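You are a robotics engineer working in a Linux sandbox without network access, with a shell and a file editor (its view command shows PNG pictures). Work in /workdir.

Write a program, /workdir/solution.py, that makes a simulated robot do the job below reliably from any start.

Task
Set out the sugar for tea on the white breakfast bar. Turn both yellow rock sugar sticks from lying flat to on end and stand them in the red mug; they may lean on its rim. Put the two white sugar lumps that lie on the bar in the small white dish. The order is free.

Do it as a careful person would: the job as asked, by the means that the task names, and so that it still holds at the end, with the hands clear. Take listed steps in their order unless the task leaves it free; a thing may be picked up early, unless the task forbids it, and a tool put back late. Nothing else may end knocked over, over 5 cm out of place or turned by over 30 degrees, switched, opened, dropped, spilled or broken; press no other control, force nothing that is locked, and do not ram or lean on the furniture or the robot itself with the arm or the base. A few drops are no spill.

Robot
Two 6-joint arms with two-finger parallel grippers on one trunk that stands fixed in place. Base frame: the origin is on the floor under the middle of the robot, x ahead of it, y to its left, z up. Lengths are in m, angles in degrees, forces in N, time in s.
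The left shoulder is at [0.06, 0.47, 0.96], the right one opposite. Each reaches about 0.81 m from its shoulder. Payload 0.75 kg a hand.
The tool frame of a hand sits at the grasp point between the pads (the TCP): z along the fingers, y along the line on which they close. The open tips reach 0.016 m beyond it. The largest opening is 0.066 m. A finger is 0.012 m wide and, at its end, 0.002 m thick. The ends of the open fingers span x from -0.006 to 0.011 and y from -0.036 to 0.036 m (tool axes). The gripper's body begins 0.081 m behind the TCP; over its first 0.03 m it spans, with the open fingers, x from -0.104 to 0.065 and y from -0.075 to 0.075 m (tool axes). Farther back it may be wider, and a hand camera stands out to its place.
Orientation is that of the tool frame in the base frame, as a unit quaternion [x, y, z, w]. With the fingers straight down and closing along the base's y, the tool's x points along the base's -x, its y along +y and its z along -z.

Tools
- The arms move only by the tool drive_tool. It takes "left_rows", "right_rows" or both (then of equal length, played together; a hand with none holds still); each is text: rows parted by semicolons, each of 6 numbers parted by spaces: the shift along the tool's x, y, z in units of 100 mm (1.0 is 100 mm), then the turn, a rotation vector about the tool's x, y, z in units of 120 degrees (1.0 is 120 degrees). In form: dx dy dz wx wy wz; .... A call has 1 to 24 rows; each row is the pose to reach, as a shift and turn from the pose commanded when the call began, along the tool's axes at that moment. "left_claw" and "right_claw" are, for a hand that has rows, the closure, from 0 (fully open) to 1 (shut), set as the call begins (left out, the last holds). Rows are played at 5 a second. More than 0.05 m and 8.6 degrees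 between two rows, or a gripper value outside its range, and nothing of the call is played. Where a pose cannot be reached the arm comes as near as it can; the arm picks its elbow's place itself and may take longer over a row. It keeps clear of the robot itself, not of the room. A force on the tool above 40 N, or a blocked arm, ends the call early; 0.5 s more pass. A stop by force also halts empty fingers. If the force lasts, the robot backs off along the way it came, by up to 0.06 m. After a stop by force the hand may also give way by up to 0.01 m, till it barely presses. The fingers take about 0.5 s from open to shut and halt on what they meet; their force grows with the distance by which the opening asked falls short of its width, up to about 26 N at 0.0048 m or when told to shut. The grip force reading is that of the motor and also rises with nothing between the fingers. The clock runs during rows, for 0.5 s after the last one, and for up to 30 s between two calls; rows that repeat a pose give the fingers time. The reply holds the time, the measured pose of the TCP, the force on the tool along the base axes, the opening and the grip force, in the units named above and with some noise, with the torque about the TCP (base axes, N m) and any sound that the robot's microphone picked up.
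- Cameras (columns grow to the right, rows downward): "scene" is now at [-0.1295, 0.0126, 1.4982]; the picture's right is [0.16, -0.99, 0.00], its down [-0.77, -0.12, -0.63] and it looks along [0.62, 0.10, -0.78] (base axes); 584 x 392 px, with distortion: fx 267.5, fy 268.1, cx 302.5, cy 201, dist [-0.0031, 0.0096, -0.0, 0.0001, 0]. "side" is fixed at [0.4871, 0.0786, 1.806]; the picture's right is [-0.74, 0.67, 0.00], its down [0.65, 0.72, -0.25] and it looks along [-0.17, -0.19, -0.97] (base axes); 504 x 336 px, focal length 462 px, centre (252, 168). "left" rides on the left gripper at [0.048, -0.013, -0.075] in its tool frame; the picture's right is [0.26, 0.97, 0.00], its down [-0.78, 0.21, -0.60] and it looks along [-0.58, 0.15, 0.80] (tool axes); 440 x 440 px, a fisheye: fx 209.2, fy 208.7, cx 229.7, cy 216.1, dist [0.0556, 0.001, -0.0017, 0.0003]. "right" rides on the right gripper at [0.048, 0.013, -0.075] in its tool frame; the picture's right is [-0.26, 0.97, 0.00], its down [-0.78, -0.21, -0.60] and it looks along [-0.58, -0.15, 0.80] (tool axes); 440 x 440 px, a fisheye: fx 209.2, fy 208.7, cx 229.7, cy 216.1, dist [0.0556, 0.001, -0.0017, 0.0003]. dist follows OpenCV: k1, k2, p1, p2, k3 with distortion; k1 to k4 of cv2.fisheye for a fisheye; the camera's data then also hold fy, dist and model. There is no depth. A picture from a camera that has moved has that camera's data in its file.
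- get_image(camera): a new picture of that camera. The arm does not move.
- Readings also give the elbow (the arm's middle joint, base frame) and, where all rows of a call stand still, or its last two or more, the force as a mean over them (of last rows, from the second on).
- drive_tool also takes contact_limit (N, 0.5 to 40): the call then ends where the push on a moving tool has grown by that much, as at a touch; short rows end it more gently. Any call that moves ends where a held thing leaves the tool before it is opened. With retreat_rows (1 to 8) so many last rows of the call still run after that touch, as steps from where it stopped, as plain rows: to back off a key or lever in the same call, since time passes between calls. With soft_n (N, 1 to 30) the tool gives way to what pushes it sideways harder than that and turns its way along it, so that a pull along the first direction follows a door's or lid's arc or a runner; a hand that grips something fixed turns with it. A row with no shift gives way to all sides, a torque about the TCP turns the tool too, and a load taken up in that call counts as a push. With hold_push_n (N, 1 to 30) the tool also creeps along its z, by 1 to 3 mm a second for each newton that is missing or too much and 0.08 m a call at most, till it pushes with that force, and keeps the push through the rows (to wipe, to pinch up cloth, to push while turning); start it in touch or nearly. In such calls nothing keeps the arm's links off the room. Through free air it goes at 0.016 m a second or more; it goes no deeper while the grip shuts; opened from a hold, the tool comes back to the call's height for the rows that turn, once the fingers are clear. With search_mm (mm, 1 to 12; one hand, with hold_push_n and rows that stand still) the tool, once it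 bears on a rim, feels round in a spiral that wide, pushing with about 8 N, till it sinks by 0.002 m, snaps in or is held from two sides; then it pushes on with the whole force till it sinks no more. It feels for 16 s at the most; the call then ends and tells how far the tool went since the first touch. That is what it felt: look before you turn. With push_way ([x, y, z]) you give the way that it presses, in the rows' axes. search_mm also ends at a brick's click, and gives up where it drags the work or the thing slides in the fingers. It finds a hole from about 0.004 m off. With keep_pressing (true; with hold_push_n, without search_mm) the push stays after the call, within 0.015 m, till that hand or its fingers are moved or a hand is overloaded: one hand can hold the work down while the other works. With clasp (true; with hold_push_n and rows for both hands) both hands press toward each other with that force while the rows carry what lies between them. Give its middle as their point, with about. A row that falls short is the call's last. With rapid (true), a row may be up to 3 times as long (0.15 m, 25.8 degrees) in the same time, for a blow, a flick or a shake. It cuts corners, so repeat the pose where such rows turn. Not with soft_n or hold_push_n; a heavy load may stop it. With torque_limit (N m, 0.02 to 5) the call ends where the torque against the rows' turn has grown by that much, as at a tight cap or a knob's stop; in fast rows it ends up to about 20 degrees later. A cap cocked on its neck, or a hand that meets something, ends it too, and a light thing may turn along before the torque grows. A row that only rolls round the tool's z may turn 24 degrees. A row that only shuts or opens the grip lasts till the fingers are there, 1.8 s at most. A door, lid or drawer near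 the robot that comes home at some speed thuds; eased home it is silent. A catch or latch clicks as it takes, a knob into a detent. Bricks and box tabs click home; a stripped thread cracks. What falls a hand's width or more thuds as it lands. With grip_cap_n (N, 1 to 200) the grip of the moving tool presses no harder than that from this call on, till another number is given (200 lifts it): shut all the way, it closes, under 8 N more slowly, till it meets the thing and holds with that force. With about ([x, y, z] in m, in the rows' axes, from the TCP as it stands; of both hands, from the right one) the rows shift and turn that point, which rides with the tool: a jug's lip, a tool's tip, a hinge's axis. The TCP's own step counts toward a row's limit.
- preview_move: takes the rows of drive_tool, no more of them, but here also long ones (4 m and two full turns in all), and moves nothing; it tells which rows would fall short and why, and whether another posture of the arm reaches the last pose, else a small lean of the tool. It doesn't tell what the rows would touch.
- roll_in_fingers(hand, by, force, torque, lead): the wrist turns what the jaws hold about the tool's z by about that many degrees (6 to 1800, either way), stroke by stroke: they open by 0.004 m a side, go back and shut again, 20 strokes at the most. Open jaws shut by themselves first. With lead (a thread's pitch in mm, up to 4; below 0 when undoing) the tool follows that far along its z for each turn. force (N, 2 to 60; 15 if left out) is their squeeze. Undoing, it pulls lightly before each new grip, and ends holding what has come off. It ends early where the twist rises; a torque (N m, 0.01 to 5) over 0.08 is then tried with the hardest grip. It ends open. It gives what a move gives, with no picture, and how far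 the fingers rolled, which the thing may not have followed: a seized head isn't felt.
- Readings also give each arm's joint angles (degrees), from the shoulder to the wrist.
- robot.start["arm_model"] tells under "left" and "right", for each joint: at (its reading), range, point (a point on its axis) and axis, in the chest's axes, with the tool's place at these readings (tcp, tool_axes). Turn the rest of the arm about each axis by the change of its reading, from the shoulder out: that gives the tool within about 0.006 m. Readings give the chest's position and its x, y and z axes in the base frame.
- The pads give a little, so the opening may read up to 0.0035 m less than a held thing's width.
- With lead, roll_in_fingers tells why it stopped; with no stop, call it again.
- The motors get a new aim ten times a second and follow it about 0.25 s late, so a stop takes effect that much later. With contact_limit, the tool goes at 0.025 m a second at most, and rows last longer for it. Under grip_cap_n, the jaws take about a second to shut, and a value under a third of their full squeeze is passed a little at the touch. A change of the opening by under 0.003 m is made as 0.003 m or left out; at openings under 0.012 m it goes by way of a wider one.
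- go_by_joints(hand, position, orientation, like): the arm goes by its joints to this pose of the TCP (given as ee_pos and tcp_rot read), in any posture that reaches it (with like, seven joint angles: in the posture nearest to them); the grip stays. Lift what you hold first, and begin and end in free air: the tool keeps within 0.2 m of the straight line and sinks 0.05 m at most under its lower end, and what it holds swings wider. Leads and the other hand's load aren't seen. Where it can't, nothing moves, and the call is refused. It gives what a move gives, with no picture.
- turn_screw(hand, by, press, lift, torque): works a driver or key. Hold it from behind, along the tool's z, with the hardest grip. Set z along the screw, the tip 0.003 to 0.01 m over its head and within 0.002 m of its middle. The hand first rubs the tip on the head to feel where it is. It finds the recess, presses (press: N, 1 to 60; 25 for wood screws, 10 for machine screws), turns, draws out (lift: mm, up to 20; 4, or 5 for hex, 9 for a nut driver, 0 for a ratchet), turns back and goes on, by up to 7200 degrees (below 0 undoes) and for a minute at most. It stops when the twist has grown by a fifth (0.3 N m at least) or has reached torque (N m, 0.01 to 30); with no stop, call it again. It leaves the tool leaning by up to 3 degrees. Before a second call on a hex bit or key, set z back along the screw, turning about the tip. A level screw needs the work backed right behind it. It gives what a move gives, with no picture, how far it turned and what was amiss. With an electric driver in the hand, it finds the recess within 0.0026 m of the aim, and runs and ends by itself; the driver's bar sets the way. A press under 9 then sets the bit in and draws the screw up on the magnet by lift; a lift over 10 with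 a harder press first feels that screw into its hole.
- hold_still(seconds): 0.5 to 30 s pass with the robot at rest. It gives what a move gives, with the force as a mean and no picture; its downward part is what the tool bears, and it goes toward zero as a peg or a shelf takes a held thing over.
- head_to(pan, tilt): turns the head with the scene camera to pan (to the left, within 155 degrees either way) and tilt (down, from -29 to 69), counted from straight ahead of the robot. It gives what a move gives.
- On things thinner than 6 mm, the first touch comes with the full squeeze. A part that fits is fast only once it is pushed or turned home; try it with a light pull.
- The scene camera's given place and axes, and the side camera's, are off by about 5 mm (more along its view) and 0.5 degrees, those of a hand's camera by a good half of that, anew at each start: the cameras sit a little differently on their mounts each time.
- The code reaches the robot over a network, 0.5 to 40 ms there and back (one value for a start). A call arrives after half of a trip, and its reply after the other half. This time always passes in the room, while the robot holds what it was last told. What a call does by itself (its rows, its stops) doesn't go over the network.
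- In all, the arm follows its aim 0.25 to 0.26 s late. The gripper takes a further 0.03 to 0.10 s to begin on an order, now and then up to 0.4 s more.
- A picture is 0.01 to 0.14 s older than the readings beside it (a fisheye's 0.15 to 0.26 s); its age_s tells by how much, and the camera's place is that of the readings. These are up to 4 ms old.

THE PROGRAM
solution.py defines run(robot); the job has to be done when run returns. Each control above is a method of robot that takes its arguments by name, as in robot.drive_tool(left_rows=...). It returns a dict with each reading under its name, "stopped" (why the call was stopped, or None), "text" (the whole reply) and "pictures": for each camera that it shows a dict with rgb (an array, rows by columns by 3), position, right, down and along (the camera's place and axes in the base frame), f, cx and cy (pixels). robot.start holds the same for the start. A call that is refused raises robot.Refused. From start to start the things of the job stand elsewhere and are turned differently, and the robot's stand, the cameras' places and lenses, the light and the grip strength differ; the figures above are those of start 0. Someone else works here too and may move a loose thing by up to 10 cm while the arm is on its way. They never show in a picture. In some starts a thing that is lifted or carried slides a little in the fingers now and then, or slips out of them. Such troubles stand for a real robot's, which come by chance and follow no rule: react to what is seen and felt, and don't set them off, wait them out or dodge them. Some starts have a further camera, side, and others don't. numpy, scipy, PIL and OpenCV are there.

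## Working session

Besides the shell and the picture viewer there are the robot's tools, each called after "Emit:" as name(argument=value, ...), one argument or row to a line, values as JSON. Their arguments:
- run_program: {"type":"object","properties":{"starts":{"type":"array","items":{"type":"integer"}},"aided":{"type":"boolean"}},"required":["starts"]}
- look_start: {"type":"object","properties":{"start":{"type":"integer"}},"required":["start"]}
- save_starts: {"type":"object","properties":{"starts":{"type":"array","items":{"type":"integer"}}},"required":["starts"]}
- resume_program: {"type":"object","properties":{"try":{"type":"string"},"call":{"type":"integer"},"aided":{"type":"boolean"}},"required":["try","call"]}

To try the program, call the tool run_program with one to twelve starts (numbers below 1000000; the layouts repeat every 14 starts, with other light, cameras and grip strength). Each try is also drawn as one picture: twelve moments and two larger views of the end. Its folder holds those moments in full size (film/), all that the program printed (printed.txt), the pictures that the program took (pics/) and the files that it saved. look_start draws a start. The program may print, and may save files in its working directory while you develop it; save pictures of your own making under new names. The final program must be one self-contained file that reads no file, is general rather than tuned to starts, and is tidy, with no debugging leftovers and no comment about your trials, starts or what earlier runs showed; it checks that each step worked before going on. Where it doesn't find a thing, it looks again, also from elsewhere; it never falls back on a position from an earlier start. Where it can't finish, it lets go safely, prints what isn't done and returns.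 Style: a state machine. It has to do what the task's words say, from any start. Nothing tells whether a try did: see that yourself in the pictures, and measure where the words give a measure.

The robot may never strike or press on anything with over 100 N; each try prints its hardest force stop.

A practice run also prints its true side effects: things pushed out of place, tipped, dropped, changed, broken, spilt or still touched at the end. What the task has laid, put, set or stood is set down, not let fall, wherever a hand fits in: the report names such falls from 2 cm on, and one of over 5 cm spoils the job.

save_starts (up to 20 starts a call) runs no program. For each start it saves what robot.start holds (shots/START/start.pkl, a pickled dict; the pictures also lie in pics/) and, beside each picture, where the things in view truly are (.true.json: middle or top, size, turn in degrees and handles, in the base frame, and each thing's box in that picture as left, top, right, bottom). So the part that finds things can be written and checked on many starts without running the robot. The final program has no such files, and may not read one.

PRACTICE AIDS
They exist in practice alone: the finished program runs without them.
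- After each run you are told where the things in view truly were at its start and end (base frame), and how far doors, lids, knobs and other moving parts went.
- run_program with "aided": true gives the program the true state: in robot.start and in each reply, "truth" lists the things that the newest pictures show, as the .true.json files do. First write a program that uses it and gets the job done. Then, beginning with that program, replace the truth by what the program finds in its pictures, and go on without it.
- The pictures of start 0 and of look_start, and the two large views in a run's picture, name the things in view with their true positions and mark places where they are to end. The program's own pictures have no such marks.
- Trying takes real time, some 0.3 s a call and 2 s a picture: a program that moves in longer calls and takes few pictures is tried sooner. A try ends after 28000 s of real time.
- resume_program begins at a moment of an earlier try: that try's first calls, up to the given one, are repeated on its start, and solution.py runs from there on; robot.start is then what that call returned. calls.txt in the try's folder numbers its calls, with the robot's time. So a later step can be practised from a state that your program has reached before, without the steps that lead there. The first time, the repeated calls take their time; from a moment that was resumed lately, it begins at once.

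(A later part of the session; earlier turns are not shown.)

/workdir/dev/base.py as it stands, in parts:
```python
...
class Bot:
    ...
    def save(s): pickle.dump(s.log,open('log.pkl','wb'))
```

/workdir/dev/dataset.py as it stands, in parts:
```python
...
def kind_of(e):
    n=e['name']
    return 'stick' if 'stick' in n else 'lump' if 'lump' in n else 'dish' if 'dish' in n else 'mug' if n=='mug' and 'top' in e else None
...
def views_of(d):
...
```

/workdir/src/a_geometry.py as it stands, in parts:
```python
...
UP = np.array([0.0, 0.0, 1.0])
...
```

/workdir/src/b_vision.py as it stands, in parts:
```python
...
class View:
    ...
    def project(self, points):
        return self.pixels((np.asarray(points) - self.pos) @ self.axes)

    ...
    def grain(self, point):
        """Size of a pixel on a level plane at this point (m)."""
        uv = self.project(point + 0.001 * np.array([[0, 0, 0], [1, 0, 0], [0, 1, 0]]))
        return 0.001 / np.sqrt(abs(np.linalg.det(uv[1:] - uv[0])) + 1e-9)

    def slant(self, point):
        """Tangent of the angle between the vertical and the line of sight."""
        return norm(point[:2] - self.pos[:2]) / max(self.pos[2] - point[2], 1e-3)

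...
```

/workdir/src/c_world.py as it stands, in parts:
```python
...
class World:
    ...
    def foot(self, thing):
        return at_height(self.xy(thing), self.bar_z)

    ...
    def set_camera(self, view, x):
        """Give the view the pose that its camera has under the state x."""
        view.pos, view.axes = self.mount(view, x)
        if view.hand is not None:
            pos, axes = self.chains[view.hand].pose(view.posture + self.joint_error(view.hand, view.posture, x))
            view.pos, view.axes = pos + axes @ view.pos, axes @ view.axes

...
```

```bash
cd /workdir; cat dev/dataset.py dev/t_replay.py dev/t_heldpics.py dev/held.py dev/load.py dev/t_detect.py dev/two.sh; ls runs; cat runs/011_start2/printed.txt | head -150
```

```text
exec(open('/workdir/dev/load.py').read())
def kind_of(e):
    n=e['name']
    return 'stick' if 'stick' in n else 'lump' if 'lump' in n else 'dish' if 'dish' in n else 'mug' if n=='mug' and 'top' in e else None
def true_xy(e):
    p=np.array(e.get('centre',e.get('top')),float)
    if kind_of(e)=='stick': return p[:2]+unit(np.radians(e['yaw']+90))*0.0385, np.radians(e['yaw']-90)
    return p[:2],np.radians(e['yaw'])
def views_of(d):
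    log=pickle.load(open(d+'/log.pkl','rb')); start=log[0][2]
    W=World({h:Chain(start['arm_model'][h],start['chest position']) for h in HANDS})
    class R: pass
    R.start=start
    arms={h:Arm(R,W,h) for h in HANDS}; way={h:np.zeros(6) for h in HANDS}
    notes=[i for i,e in enumerate(log) if e[0]=='note']
    for i in notes:
        o=log[i][1]['x']
        if len(o)==63: log[i][1]['x']=np.r_[o[:16],o[19:35],o[16:19]@arms['left'].mount[1],0,0,0,o[35:38]@arms['right'].mount[1],0,0,0,o[38:]]
    for i,(name,k,r) in enumerate(log):
        if name=='note':
            cam=log[i-1][1]['camera']; pic=log[i-1][2]['pictures'][cam]
            later=[j for j in notes if j>i]
            a=arms.get(cam)
            v=View(pic,cam,a.read,a.read_pose,a.opening) if a else View(pic)
            for t,(pl,rest) in zip(W.things,k['things']): t.place,t.rest=pl,rest
            W.x=k['x'].copy(); W.set_camera(v,W.x); k['T']=log[i-1][2].get('truth')
            yield W,v,k,(log[later[0]][1] if later else k),log[i-1][2].get('truth'),(way[cam].copy() if a else None),arms
        elif name not in('start','get_image'):
            for h,a in arms.items():
                old=a.read; a.take(r); way[h]=np.where(np.abs(a.read-old)>0.5*DEG,np.sign(a.read-old),way[h])
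if __name__=='__main__':
  out=[]
  for d in sys.argv[2:]:
    for W,v,k,nxt,truth,way,arms in views_of(d):
        if v.hand is None: continue
        W.x=nxt['x'].copy(); W.set_camera(v,W.x)
        if k['hold']:
            kind='lump' if k['piece']<4 else 'stick'
            v.held=v.silhouette(carried(*k['pose'],carried(*k['hold'][:2],SUGAR_BOX[kind]*[1.1,1.3,1.3])),2)
        S=[]
        for e in truth:
            kind=kind_of(e)
            if not kind or (kind in('stick','lump') and (e['centre'][2]>0.9035)): continue
            xy,yaw=true_xy(e)
            if kind in('stick','lump') and k['hold'] and norm(xy-(k['pose'][0]+k['pose'][1]@k['hold'][0])[:2])<0.02: continue
            if not v.resolves(kind,at_height(xy,W.bar_z+LEVELS[kind])): continue
            f=[s for s in W.detect(v,kind,xy,0.02) if norm(s.xy-xy)<0.018]
            if f: S.append((kind,xy,yaw,f[0]))
        cam=locate_camera(v,*v.mount,v.opening) if v.opening>0.064 else None
        out.append(dict(run=d,n=k['n'],hand=v.hand,q=v.posture,way=way,mount=v.mount,cam=cam,chain=W.chains[v.hand].__dict__,S=[(a,b,c,s.__dict__) for a,b,c,s in S],held=k['hold'] is not None))
    print(d,len(out),sum(len(o['S']) for o in out),flush=True)
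  pickle.dump(out,open(sys.argv[1],'wb'))
sys_argv=__import__('sys').argv
src=open('/workdir/dev/dataset.py').read().split("if __name__")[0]; exec(src)
exec(os.environ.get('SET',''))
G=[];P=[];mv=0
for d in sys.argv[2:]:
    N=None; before=None
    for W,v,k,nxt,truth,way,arms in views_of(d):
        if N is None: N=World(W.chains); prev=[t.place for t in N.things]
        if N.outline is None and v.hand is None: N.set_camera(v,N.x); N.outline=find_bar(v,WORK_CENTRE,WORK_HALF+0.1,N.bar_z)
        # follow the job's own changes of place
        for t,o,was in zip(N.things,W.things,prev):
            if o.place!=was and t.kind not in RINGS and (o.place in('hand','home') or was=='hand'):
                if o.place=='hand':
                    c=[u for u in N.placed(t.kind)]; u=min(c,key=lambda u:norm(N.xy(u)-W.xy(o)),default=None)
                    if u: u.place='hand'; held=u
                elif o.place=='home': held.place,held.rest='home',o.rest
                else: held.place='lost'
        prev=[t.place for t in W.things]
        h=k['hand']
        if h: a=arms[h]; pos,ax=a.chain.pose(a.read+N.joint_error(h,a.read))
        if k['hold'] and v.hand and v.opening>0.0005:
            kind='lump' if k['piece']<4 else 'stick'; hp,ha,w=k['hold']; mid=pos+ax@(hp+ha[:,0]*(0.0385 if kind=='stick' else 0))
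            c=[np.array(e['centre']) for e in truth if kind_of(e)==kind]; err=min(c,key=lambda p:norm(p-mid))-mid if c else None
            ves=[true_xy(e)[0] for e in truth if kind_of(e)==('mug' if kind=='stick' else 'dish')]
            if ves: lastves=ves[0]
            if k['state']=='grasp' and before is not None and err is not None:
                rel=err-np.r_[before,0.895-N.bar_z]; G.append((rel@ax[:,1]*1000,rel[2]*1000)); before=None
            if k['state']=='set_down' and err is not None and nxt['things'][k['piece']][0]=='home':
                t=N.mug if kind=='stick' else N.dish
                if d.endswith('011_start3') and k['n']==132: err=np.array([0.5715,-0.226,mid[2]+0.895-N.bar_z])-mid; lastves=np.array([0.594,-0.219])
                rel=(err-np.r_[lastves-N.xy(t),0.895-N.bar_z])*1000; P.append(rel)
                if os.environ.get('V'): print(d[-7:],k['n'],kind,'put err',rel)
        if k['hold'] and k['state']!='carry': continue
        if k['hold']:
            N.set_camera(v,N.x); v.held=v.silhouette(carried(pos,ax,carried(*k['hold'][:2],SUGAR_BOX['lump' if k['piece']<4 else 'stick']*[1.1,1.3,1.3])),2)
        was=[t.place for t in N.things]; old=[N.xy(t) for t in N.things]
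        seen,moved=N.observe(v)
        for t in moved:
            i=N.things.index(t); T=[true_xy(e)[0] for e in truth if kind_of(e)==t.kind]
            if was[i]=='bar' or not any(norm(N.xy(t)-p)<0.02 for p in T):
                mv+=1
                if os.environ.get('V'): print(d[-7:],k['n'],v.hand,'moved',t.kind,was[i],(N.xy(t)-old[i])*1000,'' if any(norm(N.xy(t)-p)<0.02 for p in T) else 'FALSE')
        if k['state']=='grasp' and not k['hold']:
            o=W.things[k['piece']]; u=min(N.placed(o.kind),key=lambda u:norm(N.xy(u)-W.xy(o)),default=None)
            T=[true_xy(e)[0] for e in truth if kind_of(e)==o.kind]
            before=min(T,key=lambda p:norm(p-N.xy(u)))-N.xy(u) if u and T else None
    if os.environ.get('V'): print(d,'bar %.1f'%(N.bar_z*1000-895),'radii',N.x[THING_SLOT+np.array([2,5])]*1000)
G=np.array(G);P=np.array(P)
print('grasp y,z mean',G.mean(0),'rms',np.sqrt((G**2).mean(0)),'max',np.abs(G).max(0),'| put mean',P.mean(0),'rms',np.sqrt((P**2).mean(0)),'max',np.abs(P).max(0),'moved',mv)
sys_argv=__import__('sys').argv
src=open('/workdir/dev/dataset.py').read().split("if __name__")[0]; exec(src)
from PIL import Image
KIND=os.environ.get('K','stick')
crops=[]
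for d in sys.argv[1:]:
    for W,v,k,nxt,truth,way,arms in views_of(d):
        if not k['hold'] or not v.hand or ('lump' if k['piece']<4 else 'stick')!=KIND or v.opening<0.0005: continue
        v.pos,v.axes=v.mount[0]+W.x[ARM_SLOT[v.hand]+16:][:3] if False else v.mount[0]+k['x'][ARM_SLOT[v.hand]+16:][:3],v.mount[1]
        im=v.raw.copy(); m=v.silhouette(carried(*k['hold'][:2],SUGAR_BOX[KIND]))
        im[cv2.morphologyEx(m.astype(np.uint8),cv2.MORPH_GRADIENT,np.ones((2,2)))>0]=(0,0,255)
        c=v.project(k['hold'][0])
        if KIND=='stick': x0=int(np.clip(c[0]-50,0,340)); im=np.ascontiguousarray(im[0:280,x0:x0+100])
        else: im=np.ascontiguousarray(im[int(c[1])-50:int(c[1])+60,int(c[0])-50:int(c[0])+50])
        cv2.putText(im,'%s:%d'%(d.split('start')[-1],k['n']),(1,im.shape[0]-4),0,0.4,(0,200,0),1,cv2.LINE_AA); crops.append(im)
N=18; crops+=[crops[0]*0]*(-len(crops)%N)
Image.fromarray(np.vstack([np.hstack(crops[i:i+N]) for i in range(0,len(crops),N)])).save('/tmp/m.png')
exec(open('/workdir/dev/load.py').read())
for d in sys.argv[1:]:
    log=pickle.load(open(d+'/log.pkl','rb')); print(d); prev=None
    for i,(name,k,r) in enumerate(log):
        if name!='note' or not k['hand']: continue
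        t=log[i-1][2].get('truth'); cam=log[i-1][1]['camera']
        pos,ax=k['pose']; x=k['x']
        if k['piece'] is None: continue
        kind='lump' if k['piece']<4 else 'stick'
        def tp(e):
            p=np.array(e['centre'])
            if kind=='stick':
                return p
            return p
        c=[e for e in t if kind in e['name']]
        if k['hold'] is not None and c:
            hp,ha,w=k['hold']; mid=hp+ha[:,0]*(0.0385 if kind=='stick' else 0)
            e=min(c,key=lambda e:norm(np.array(e['centre'])-pos-ax@mid))
            err=np.array(e['centre'])-pos-ax@mid
            a=ax@ha[:,0]
            ves=[v for v in t if ('top' in v if kind=='stick' else 'dish' in v['name'])]
            vs=THING_SLOT+(0 if kind=='stick' else 3)
            ve=(np.array(ves[0].get('top',ves[0].get('centre')))[:2]-x[vs:vs+2])*1000 if ves else None
            print('  %3d %-8s %-5s %s err world %s tool %s  tilt true %s est %.0f; vessel err %s bar %.1f'%(k['n'],k['state'],cam,kind,err*1000,err@ax*1000,e['tilt'],np.degrees(np.arcsin(abs(a[2]))) if kind=='stick' else np.degrees(np.arccos(abs((ax@ha)[2,2]))),ve,x[BAR_SLOT]*1000-895))
        elif k['state']=='grasp' and c:
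            sl=THING_SLOT+3*k['piece']; est=x[sl:sl+2]+(unit(x[sl+2])*0.0385 if kind=='stick' else 0)
            e=min(c,key=lambda e:norm(np.array(e['centre'])[:2]-est))
            err=np.r_[np.array(e['centre'])[:2]-est,0]
            print('  %3d %-8s %-5s %s MAP err world %s tool %s'%(k['n'],k['state'],cam,kind,err*1000,err@ax*1000))
import glob,sys,pickle,json,os,time
for f in sorted(glob.glob('/workdir/src/[a-y]_*.py')): exec(compile(open(f).read(),f,'exec'))
sys.path.insert(0,'/workdir/dev'); from mont import mont
np.set_printoptions(precision=1,suppress=True,linewidth=220)
sys_argv=__import__('sys').argv
src=open('/workdir/dev/dataset.py').read().split("if __name__")[0]; exec(src)
from PIL import Image
KINDS=os.environ.get('K','mug,dish,lump,stick').split(',')
stat={}; crops=[]
def crop(v,p,label):
    uv=v.project(p); r=int(np.clip(0.075/v.grain(p),25,130))
    im=cv2.getRectSubPix(v.raw,(2*r,2*r),tuple(map(float,uv))); im=cv2.resize(im,(160,160),interpolation=cv2.INTER_CUBIC)
    for i,l in enumerate(label.split('|')): cv2.putText(im,l,(1,10+11*i),0,0.36,(0,160,0),1,cv2.LINE_AA)
    crops.append(im)
for d in sys.argv[2:]:
    for W,v,k,nxt,truth,way,arms in views_of(d):
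        W.x=nxt['x'].copy(); W.set_camera(v,W.x)
        if W.outline is None and v.hand is None: W.outline=find_bar(v,WORK_CENTRE,WORK_HALF+0.1,W.bar_z)
        if k['hold']:
            kind='lump' if k['piece']<4 else 'stick'
            v.held=v.silhouette(carried(*k['pose'],carried(*k['hold'][:2],SUGAR_BOX[kind]*[1.1,1.3,1.3])),2)
        for kind in KINDS:
            T=[true_xy(e) for e in truth if kind_of(e)==kind and (kind in RINGS or e['centre'][2]<0.9035)]
            tag=(kind,'hand' if v.hand else 'head'); S=stat.setdefault(tag,dict(hit=0,miss=0,false=0,err=[]))
            name='%s:%d'%(d.split('start')[-1],k['n'])
            for xy,yaw in T:
                if k['hold'] and kind not in RINGS and norm(xy-(k['pose'][0]+k['pose'][1]@k['hold'][0])[:2])<0.02: continue
                t=[t for t in W.things if t.kind==kind][0]; keep=W.x.copy(); W.x[t.slot:t.slot+3]=*xy,yaw*(kind not in RINGS)
                p=at_height(xy,W.bar_z+LEVELS[kind]); inview=W.in_view(v,t); W.x=keep
                f=[s for s in W.detect(v,kind,xy,0.02) if norm(s.xy-xy)<0.018] if v.resolves(kind,p) else []
                if f: S['hit']+=1
                elif inview or (v.hand is None and k['state']=='survey'): S['miss']+=1; crop(v,p,'%s %s|g%.1f s%.1f %s'%(name,kind,v.grain(p)*1000,v.slant(p),'' if inview else 'out'))
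            if os.environ.get('F'):
                c,h=(WORK_CENTRE,WORK_HALF) if v.hand is None else (v.pos[:2]+v.axes[:2,2]*0.1,0.22)
                A=[true_xy(e)[0] for e in truth if kind_of(e)==kind]+[W.xy(t) for t in W.placed(kind)]
                for s in W.detect(v,kind,c,h):
                    if W.margin_on_bar(s.xy)>((0.02 if v.hand is None else 0.003) if kind=="lump" else 0.0) and not any(norm(s.xy-a)<0.02 for a in A):
                        S['false']+=1; crop(v,at_height(s.xy,W.bar_z+LEVELS[kind]),'%s %s|FALSE %.2f'%(name,kind,s.score))
for k,s in stat.items(): print(k,s['hit'],'miss',s['miss'],'false',s['false'])
if crops:
    crops+= [crops[0]*0]*(-len(crops)%10)
    Image.fromarray(np.vstack([np.hstack(crops[i:i+10]) for i in range(0,min(len(crops),80),10)])).save(sys.argv[1])
#!/bin/sh
# usage: two.sh script  runs...   (splits the runs over two processes; pictures stacked in /tmp/m.png)
s=$1; shift; n=$#; h=$(( (n+1)/2 )); A=""; B=""; i=0
for r in "$@"; do i=$((i+1)); if [ $i -le $h ]; then A="$A $r"; else B="$B $r"; fi; done
rm -f /tmp/a.png /tmp/b.png
OMP_NUM_THREADS=1 python3 $s /tmp/a.png $A > /tmp/a.txt 2>&1 & OMP_NUM_THREADS=1 python3 $s /tmp/b.png $B > /tmp/b.txt 2>&1; wait
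cat /tmp/a.txt /tmp/b.txt
python3 -c "
from PIL import Image; import numpy as np, os
L=[np.array(Image.open(f)) for f in ('/tmp/a.png','/tmp/b.png') if os.path.exists(f)]
if L: Image.fromarray(np.vstack(L)).save('/tmp/m.png')"
003_start0
004_start0
004_start10
004_start13
007_start0
008_start10
009_start13
010_start13
011_start0
011_start1
011_start2
011_start3
011_start4
011_start5
012_start3
[1 t=1] survey  
     4 look head LOLOlLOsLO step [ 0.1 -0.  -0.1] [('lump', [389.0, 113.0]), ('stick', [477.0, -195.0])]
[4 t=9] search  
     7 look left LOLOllss step [-5.6 -3.2  2. ] [('lump', [526.0, -142.0]), ('stick', [417.0, -114.0])]
     10 look right LOLO---s step [-1.8  5.4  0.6] 
     13 look left LOLOl--- step [-0.  -0.1  0.5] 
     15 look left LOd---s step [-0.   1.   0.7] [('dish', [581.0, 46.0])]
     18 look right m--ls- step [ 1.  -1.3 -1.7] [('mug', [615.0, -147.0])]
[18 t=54] choose right 
     plan 2 ('left', 1.1, True) 1.0s
[19 t=61] inspect left 2
     21 look left -d-?-- step [-0.   0.7  1.2] 
     23 look left --l--- step [-0.4 -0.7 -0.2] 
[23 t=70] grasp left 2
     plan 2 ('left', 1.1, True) 0.5s
     25 look left --l--- step [-0.1  0.2 -1.6] 
     28 descend cost 1.1 final True tilt 10 left [ 0.1 -0.3 -0.2] q [47, 23, 88, 2, 59, -13]
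[32 t=83] carry left 2
     35 look left -dHA--- step [0.3 0.9 0.8] 
     35 look head --HA-s? step [-0.3  0.1  0.1] 
[35 t=87] set_down left 2
     38 descend cost 1.0 final True tilt 40 left [-0.2 -0.5  0.1] q [39, 46, 55, 0, 39, 0]
[41 t=98] confirm left 2
     42 look left -?HO--- step [ 0. -0. -0.] 
     44 look left -dHO?s- step [ 1.2  0.4 -0.5] 
[44 t=101] survey left 2
     46 look head --HO-s? step [-0.  0.  0.] 
[46 t=106] search left 2
     48 look right --HO-ss step [0.5 0.6 0.3] [('stick', [416.0, -113.0])]
[48 t=111] choose right 2
     plan 3 ('right', 7.7, True) 1.2s
     plan 4 ('right', 2.7, True) 0.5s
     plan 5 ('right', 0.8, True) 0.7s
[48 t=111] inspect right 3
     50 look right -dHO--- step [ 2.6 -3.   1.6] 
     53 look right m-HOl?s step [ 0.2  0.2 -4.1] 
[53 t=125] grasp right 3
     plan 3 ('right', 7.3, True) 1.1s
     56 look right --HOls- step [-0.6  0.3  0.1] 
     60 descend cost 7.3 final True tilt 10 left [-0.4  0.6 -0.7] q [34, 42, 56, 4, 73, -24]
[64 t=145] carry right 3
     67 look right -dHOHA-- step [ 1.2 -0.5  2.2] 
     67 look head --HOHAs? step [-0.   0.1  0.2] 
[67 t=148] set_down right 3
     71 descend cost 7.1 final True tilt 50 left [ 0.3  0.3 -0. ] q [45, 51, 49, 0, 30, 0]
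[74 t=160] confirm right 3
     75 look right --HOHO-- step [-0.   0.1 -0.2] 
     77 look right -dHOHO-- step [0.7 0.8 0.5] 
[77 t=163] survey right 3
     79 look head --HOHOss step [ 0.  -0.  -0.1] [('stick', [418.0, -113.0])]
[79 t=168] choose right 3
     plan 4 ('right', 2.9, True) 0.5s
[79 t=168] inspect right 4
     81 look right mdHOHOss step [0.1 0.3 0.7] 
[81 t=174] grasp right 4
     plan 4 ('right', 3.0, True) 0.4s
     83 look right --HOHOs- step [-0.   0.1 -0.5] 
     86 descend cost 3.0 final True tilt 5 left [0.  0.3 1. ] q [39, 45, 49, 3, 82, -43]
[90 t=187] carry right 4
     94 look right --HOHOHA- step [ 0.  -0.3  0.5] 
     94 look head --HOHOHAs step [-0.   0.2 -0.1] 
     97 look right -dHOHOHA- step [ 0.7 -0.4  1.5] 
     97 look head --HOHOHAs step [-0.2 -0.1  0.2] [('stick', [420.0, -109.0])]
     100 look right --HOHOHA- step [-0.3  0.3 -0.4] 
     100 look head --HOHOHAs step [ 0. -0. -0.] 
     103 look right --HOHOHA- step [-0.  0. -0.] 
     103 look head --HOHOHAs step [ 0. -0. -0.] [('stick', [419.0, -109.0])]
[103 t=211] set_down right 4
     107 descend cost 7.6 final False tilt 5 left [-0.4  0.   0.3] q [37, 21, 90, 3, 73, -144]
[110 t=233] survey right 4
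     112 look head --HOHOs? step [-0.   0.   0.1] 
[112 t=238] search right 4
     114 look right --HOHOss step [0.4 0.4 0.1] [('stick', [420.0, -110.0])]
[114 t=244] choose right 4
     plan 4 ('right', 1.0, True) 0.8s
[114 t=244] inspect right 4
     117 look right -dHOHOs- step [ 0.5 -0.1 -1.5] 
[117 t=253] grasp right 4
     plan 4 ('right', 1.0, True) 0.7s
     119 look right --HOHOs- step [-0.1  0.5  0.1] 
     122 descend cost 1.0 final True tilt 25 left [ 0.6 -0.2 -0.8] q [46, 11, 109, -25, 45, -118]
[126 t=267] carry right 4
     130 look right m-HOHOHA- step [ 0.5 -0.4  1.5] 
     130 look head --HOHOHA? step [0.  0.  0.1] 
[130 t=277] set_down right 4
     133 descend cost 0.5 final True tilt 65 left [-1.   0.4  0.2] q [20, 35, 70, 69, 38, -83]
[136 t=294] confirm right 4
     137 look right --HOHOHO- step [-0.2  0.2  0.1] 
     139 look right mdHOHOHO- step [0.  0.3 0.2] [('dish', [584.0, 45.0])]
[139 t=297] survey right 4
     141 look head --HOHOHOs step [0.  0.3 0.1] 
[141 t=303] choose right 4
     plan 5 ('right', 0.8, True) 1.6s
[141 t=303] inspect right 5
     144 look right -dHOHOHOs step [-0.  -1.2 -0.5] 
[144 t=312] grasp right 5
     plan 5 ('right', 0.8, True) 0.7s
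     146 look right --HOHOHOs step [-0.1  0.4 -0. ] 
     149 descend cost 0.8 final True tilt 25 left [ 0.1 -0.3 -0.8] q [63, 24, 90, -27, 64, -90]
   !! call 152 drive_tool STOPPED stopped in row 6 (right hand): the held thing left the tool; the commanded pose is now the measured one | time: 325.6 / left_ee_pos: [0.2452, 0.5074, 1.151] / left_tcp_rot: [-0.069, 0.982, -0.002, 0.175] / left_contact_force: [-0.2, 0.8, -0.4] / left_mean force: [-0.1, -0.09, 0.16] / left_wrist_torque: [0.02, -0.05
grasp: stopped in row 6 (right hand): the held thing left the tool; the commanded pose is now the measured one
[153 t=326] recover right 5
[154 t=326] carry right 5
     158 look right m-HOHOHOHA step [0.5 0.1 0.7] 
     158 look head --HOHOHOHA step [0.  0.  0.1] 
[158 t=336] set_down right 5
     161 descend cost 0.5 final True tilt 65 left [-0.1 -0.8 -0. ] q [19, 30, 80, 74, 38, -90]
[164 t=353] confirm right 5
     165 look right --HOHOHOHO step [-0.2  0.2  0. ] 
     167 look right mdHOHOHOHO step [-0.2 -0.   0.7] [('dish', [582.0, 44.0])]
[167 t=356] survey right 5
     169 look head --HOHOHOHO step [0. 0. 0.] 
[169 t=361] choose right 5
Done: both sticks stand in the mug and both lumps lie in the dish.
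rest [[0.01, -0.009, 0.012], [-0.009, -0.009, 0.012], [[0.012, 0.007, 0.006], [0.012, 0.007, 0.144]], [[-0.013, -0.008, 0.006], [-0.013, -0.008, 0.144]]] t 360.9
```

```bash
cd /workdir; ls runs/011_start4 runs/011_start4/film runs/012_start3; ls runs/011_start4/pics | tr '\n' ' '
```

```text
runs/011_start4:
calls.txt
film
film.png
log.pkl
pics
printed.txt
solution.py

runs/011_start4/film:
00_0s.png
01_13s.png
02_42s.png
03_64s.png
04_76s.png
05_95s.png
06_117s.png
07_131s.png
08_154s.png
09_174s.png
10_213s.png
11_237s.png

runs/012_start3:
calls.txt
film
film.png
pics
printed.txt
solution.py
000_left.json 000_left.png 000_right.json 000_right.png 000_scene.json 000_scene.png 000_side.json 000_side.png 005_scene.json 005_scene.png 008_left.json 008_left.png 012_right.json 012_right.png 015_right.json 015_right.png 019_left.json 019_left.png 023_right.json 023_right.png 026_right.json 026_right.png 028_right.json 028_right.png 031_right.json 031_right.png 036_right.json 036_right.png 038_right.json 038_right.png 041_right.json 041_right.png 042_scene.json 042_scene.png 047_right.json 047_right.png 050_right.json 050_right.png 053_right.json 053_right.png 055_scene.json 055_scene.png 058_right.json 058_right.png 060_right.json 060_right.png 065_right.json 065_right.png 067_right.json 067_right.png 070_right.json 070_right.png 071_scene.json 071_scene.png 079_right.json 079_right.png 083_right.json 083_right.png 085_right.json 085_right.png 088_scene.json 088_scene.png 090_right.json 090_right.png 093_right.json 093_right.png 098_right.json 098_right.png 101_right.json 101_right.png 104_right.json 104_right.png 105_scene.json 105_scene.png 110_right.json 110_right.png 113_right.json 113_right.png 115_right.json 115_right.png 118_scene.json 118_scene.png 120_right.json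 120_right.png 122_right.json 122_right.png 125_right.json 125_right.png 127_right.json 127_right.png 131_right.json 131_right.png 134_right.json 134_right.png 136_right.json 136_right.png 137_scene.json 137_scene.png 142_right.json 142_right.png 145_right.json 145_right.png 147_right.json 147_right.png 150_scene.json 150_scene.png 152_right.json 152_right.png 154_right.json 154_right.png 
```

View /workdir/runs/011_start4/film.png

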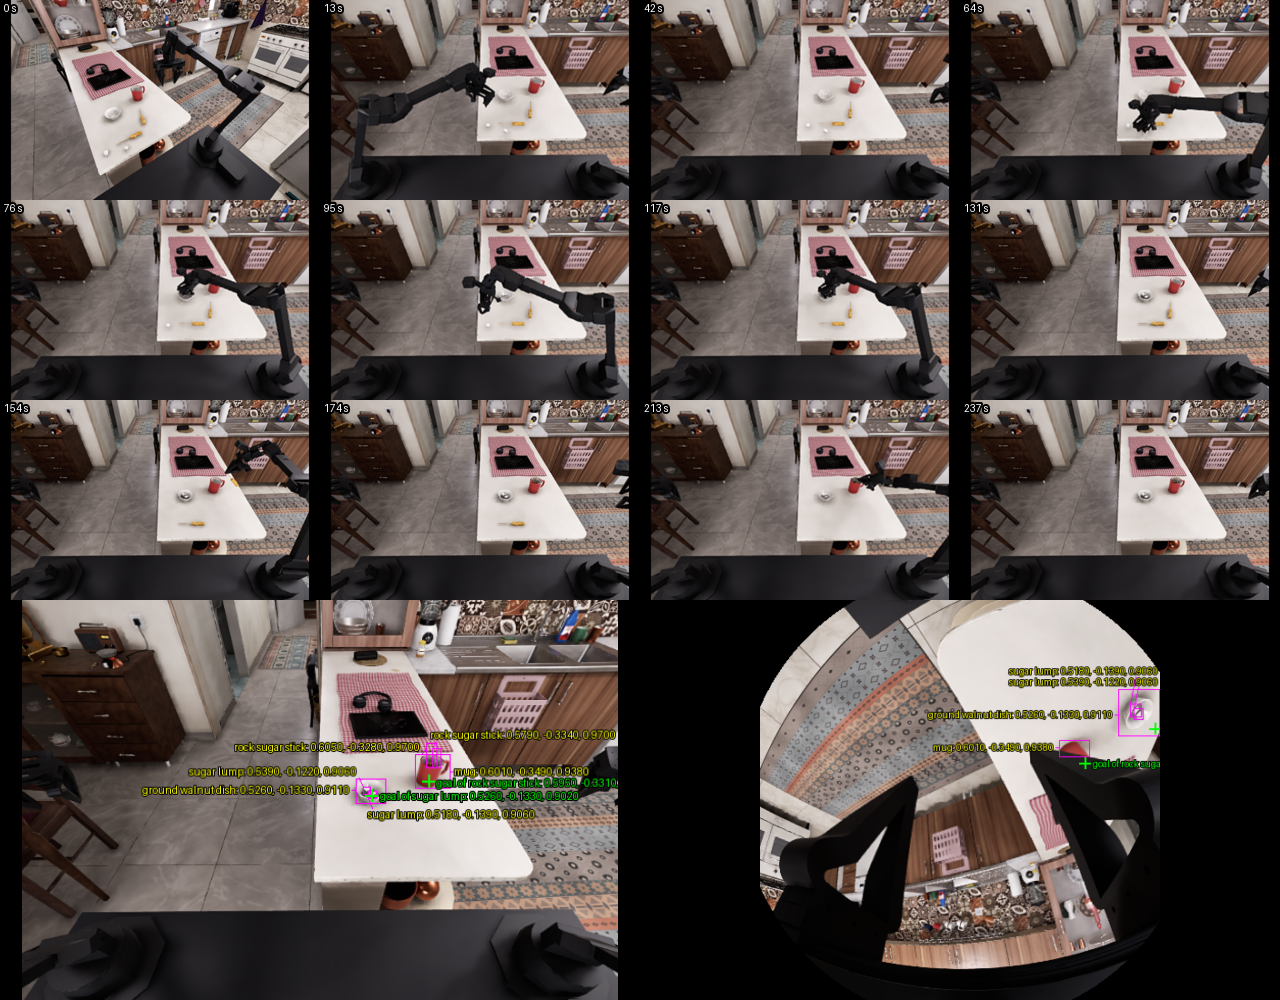

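```bash
cd /workdir; cat dev/mont.py; P=runs/011_start4/pics; python3 dev/mont.py 4 0.8 $P/093_right.png $P/098_right.png $P/101_right.png $P/104_right.png $P/110_right.png $P/113_right.png $P/115_right.png $P/131_right.png $P/136_right.png $P/142_right.png $P/145_right.png $P/147_right.png
```

```text
import sys, numpy as np
from PIL import Image, ImageDraw
def mont(ims,out,cols=4,labels=None,scale=1):
    ims=[Image.fromarray(i) if isinstance(i,np.ndarray) else i for i in ims]
    if scale!=1: ims=[i.resize((int(i.width*scale),int(i.height*scale)),Image.LANCZOS) for i in ims]
    w=max(i.width for i in ims); h=max(i.height for i in ims)
    W=Image.new('RGB',(w*min(cols,len(ims)),h*((len(ims)+cols-1)//cols)))
    for k,i in enumerate(ims):
        W.paste(i,((k%cols)*w,(k//cols)*h))
        if labels: ImageDraw.Draw(W).text(((k%cols)*w+2,(k//cols)*h+2),str(labels[k]),fill=(0,255,0))
    W.save(out)
if __name__=='__main__':
    mont([Image.open(f).convert('RGB') for f in sys.argv[3:]],'/tmp/m.png',int(sys.argv[1]),[f.split('/')[-1] for f in sys.argv[3:]],float(sys.argv[2]))
```

View /tmp/m.png

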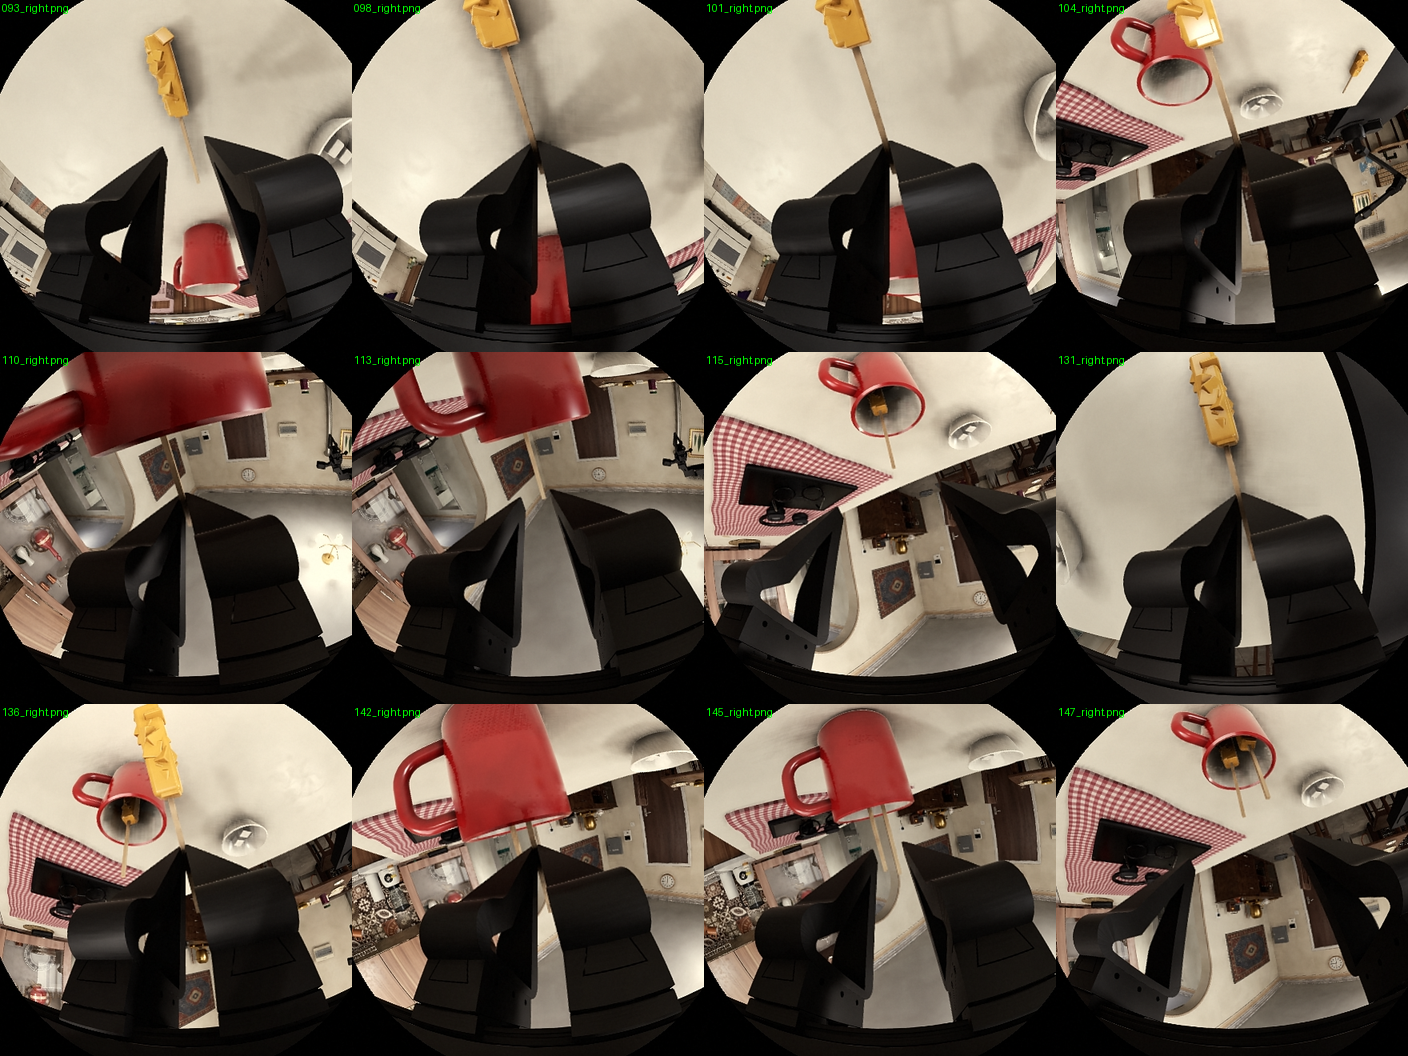

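```bash
cd /workdir; cat > /tmp/t_conf0.py <<'EOF'
sys_argv=__import__('sys').argv
src=open('/workdir/dev/dataset.py').read().split("if __name__")[0]; exec(src)
from PIL import Image
crops=[]
for d in sys.argv[1:]:
    prev=None
    for W,v,k,nxt,truth,way,arms in views_of(d):
        if k['state']=='confirm' and prev=='confirm':
            W.x=nxt['x'].copy(); W.set_camera(v,W.x)
            t=W.dish if k['piece']<4 else W.mug
            p=W.foot(t)+UP*(0.01 if t is W.dish else 0.09); uv=v.project(p); r=int(0.075/v.grain(p)*(1 if t is W.dish else 0.9))
            im=cv2.getRectSubPix(v.raw,(2*r,2*r),tuple(map(float,uv))); im=cv2.resize(im,(220,220),interpolation=cv2.INTER_CUBIC)
            cv2.putText(im,'%s:%d g%.1f s%.1f'%(d.split('start')[-1],k['n'],v.grain(p)*1000,v.slant(p)),(1,10),0,0.4,(0,160,0),1,cv2.LINE_AA); crops.append(im)
        prev=k['state']
crops+=[crops[0]*0]*(-len(crops)%6)
Image.fromarray(np.vstack([np.hstack(crops[i:i+6]) for i in range(0,len(crops),6)])).save('/tmp/m.png')
print([e for e in truth if kind_of(e)])
EOF
python3 /tmp/t_conf0.py runs/011_start*
```

```text
[{'name': 'rock sugar stick', 'centre': [0.456, -0.309, 0.97], 'size': [0.016, 0.138, 0.016], 'yaw': 143.0, 'tilt': 90, 'foot_top_z': [0.901, 1.039]}, {'name': 'mug', 'top': [0.47, -0.305, 0.901], 'size': [0.047, 0.047], 'yaw': -40.0}, {'name': 'rock sugar stick', 'centre': [0.302, -0.28, 0.903], 'size': [0.016, 0.138, 0.016], 'yaw': 13.0, 'tilt': 0, 'foot_top_z': [0.895, 0.911]}, {'name': 'sugar lump', 'centre': [0.564, -0.092, 0.906], 'size': [0.019, 0.016, 0.015], 'yaw': 126.0, 'tilt': 0, 'foot_top_z': [0.899, 0.914]}, {'name': 'ground walnut dish', 'centre': [0.571, -0.086, 0.911], 'size': [0.092, 0.092, 0.031], 'yaw': 14.0, 'tilt': 0, 'foot_top_z': [0.895, 0.926]}, {'name':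 'sugar lump', 'centre': [0.584, -0.077, 0.906], 'size': [0.019, 0.018, 0.015], 'yaw': -56.0, 'tilt': 0, 'foot_top_z': [0.899, 0.914]}]
```

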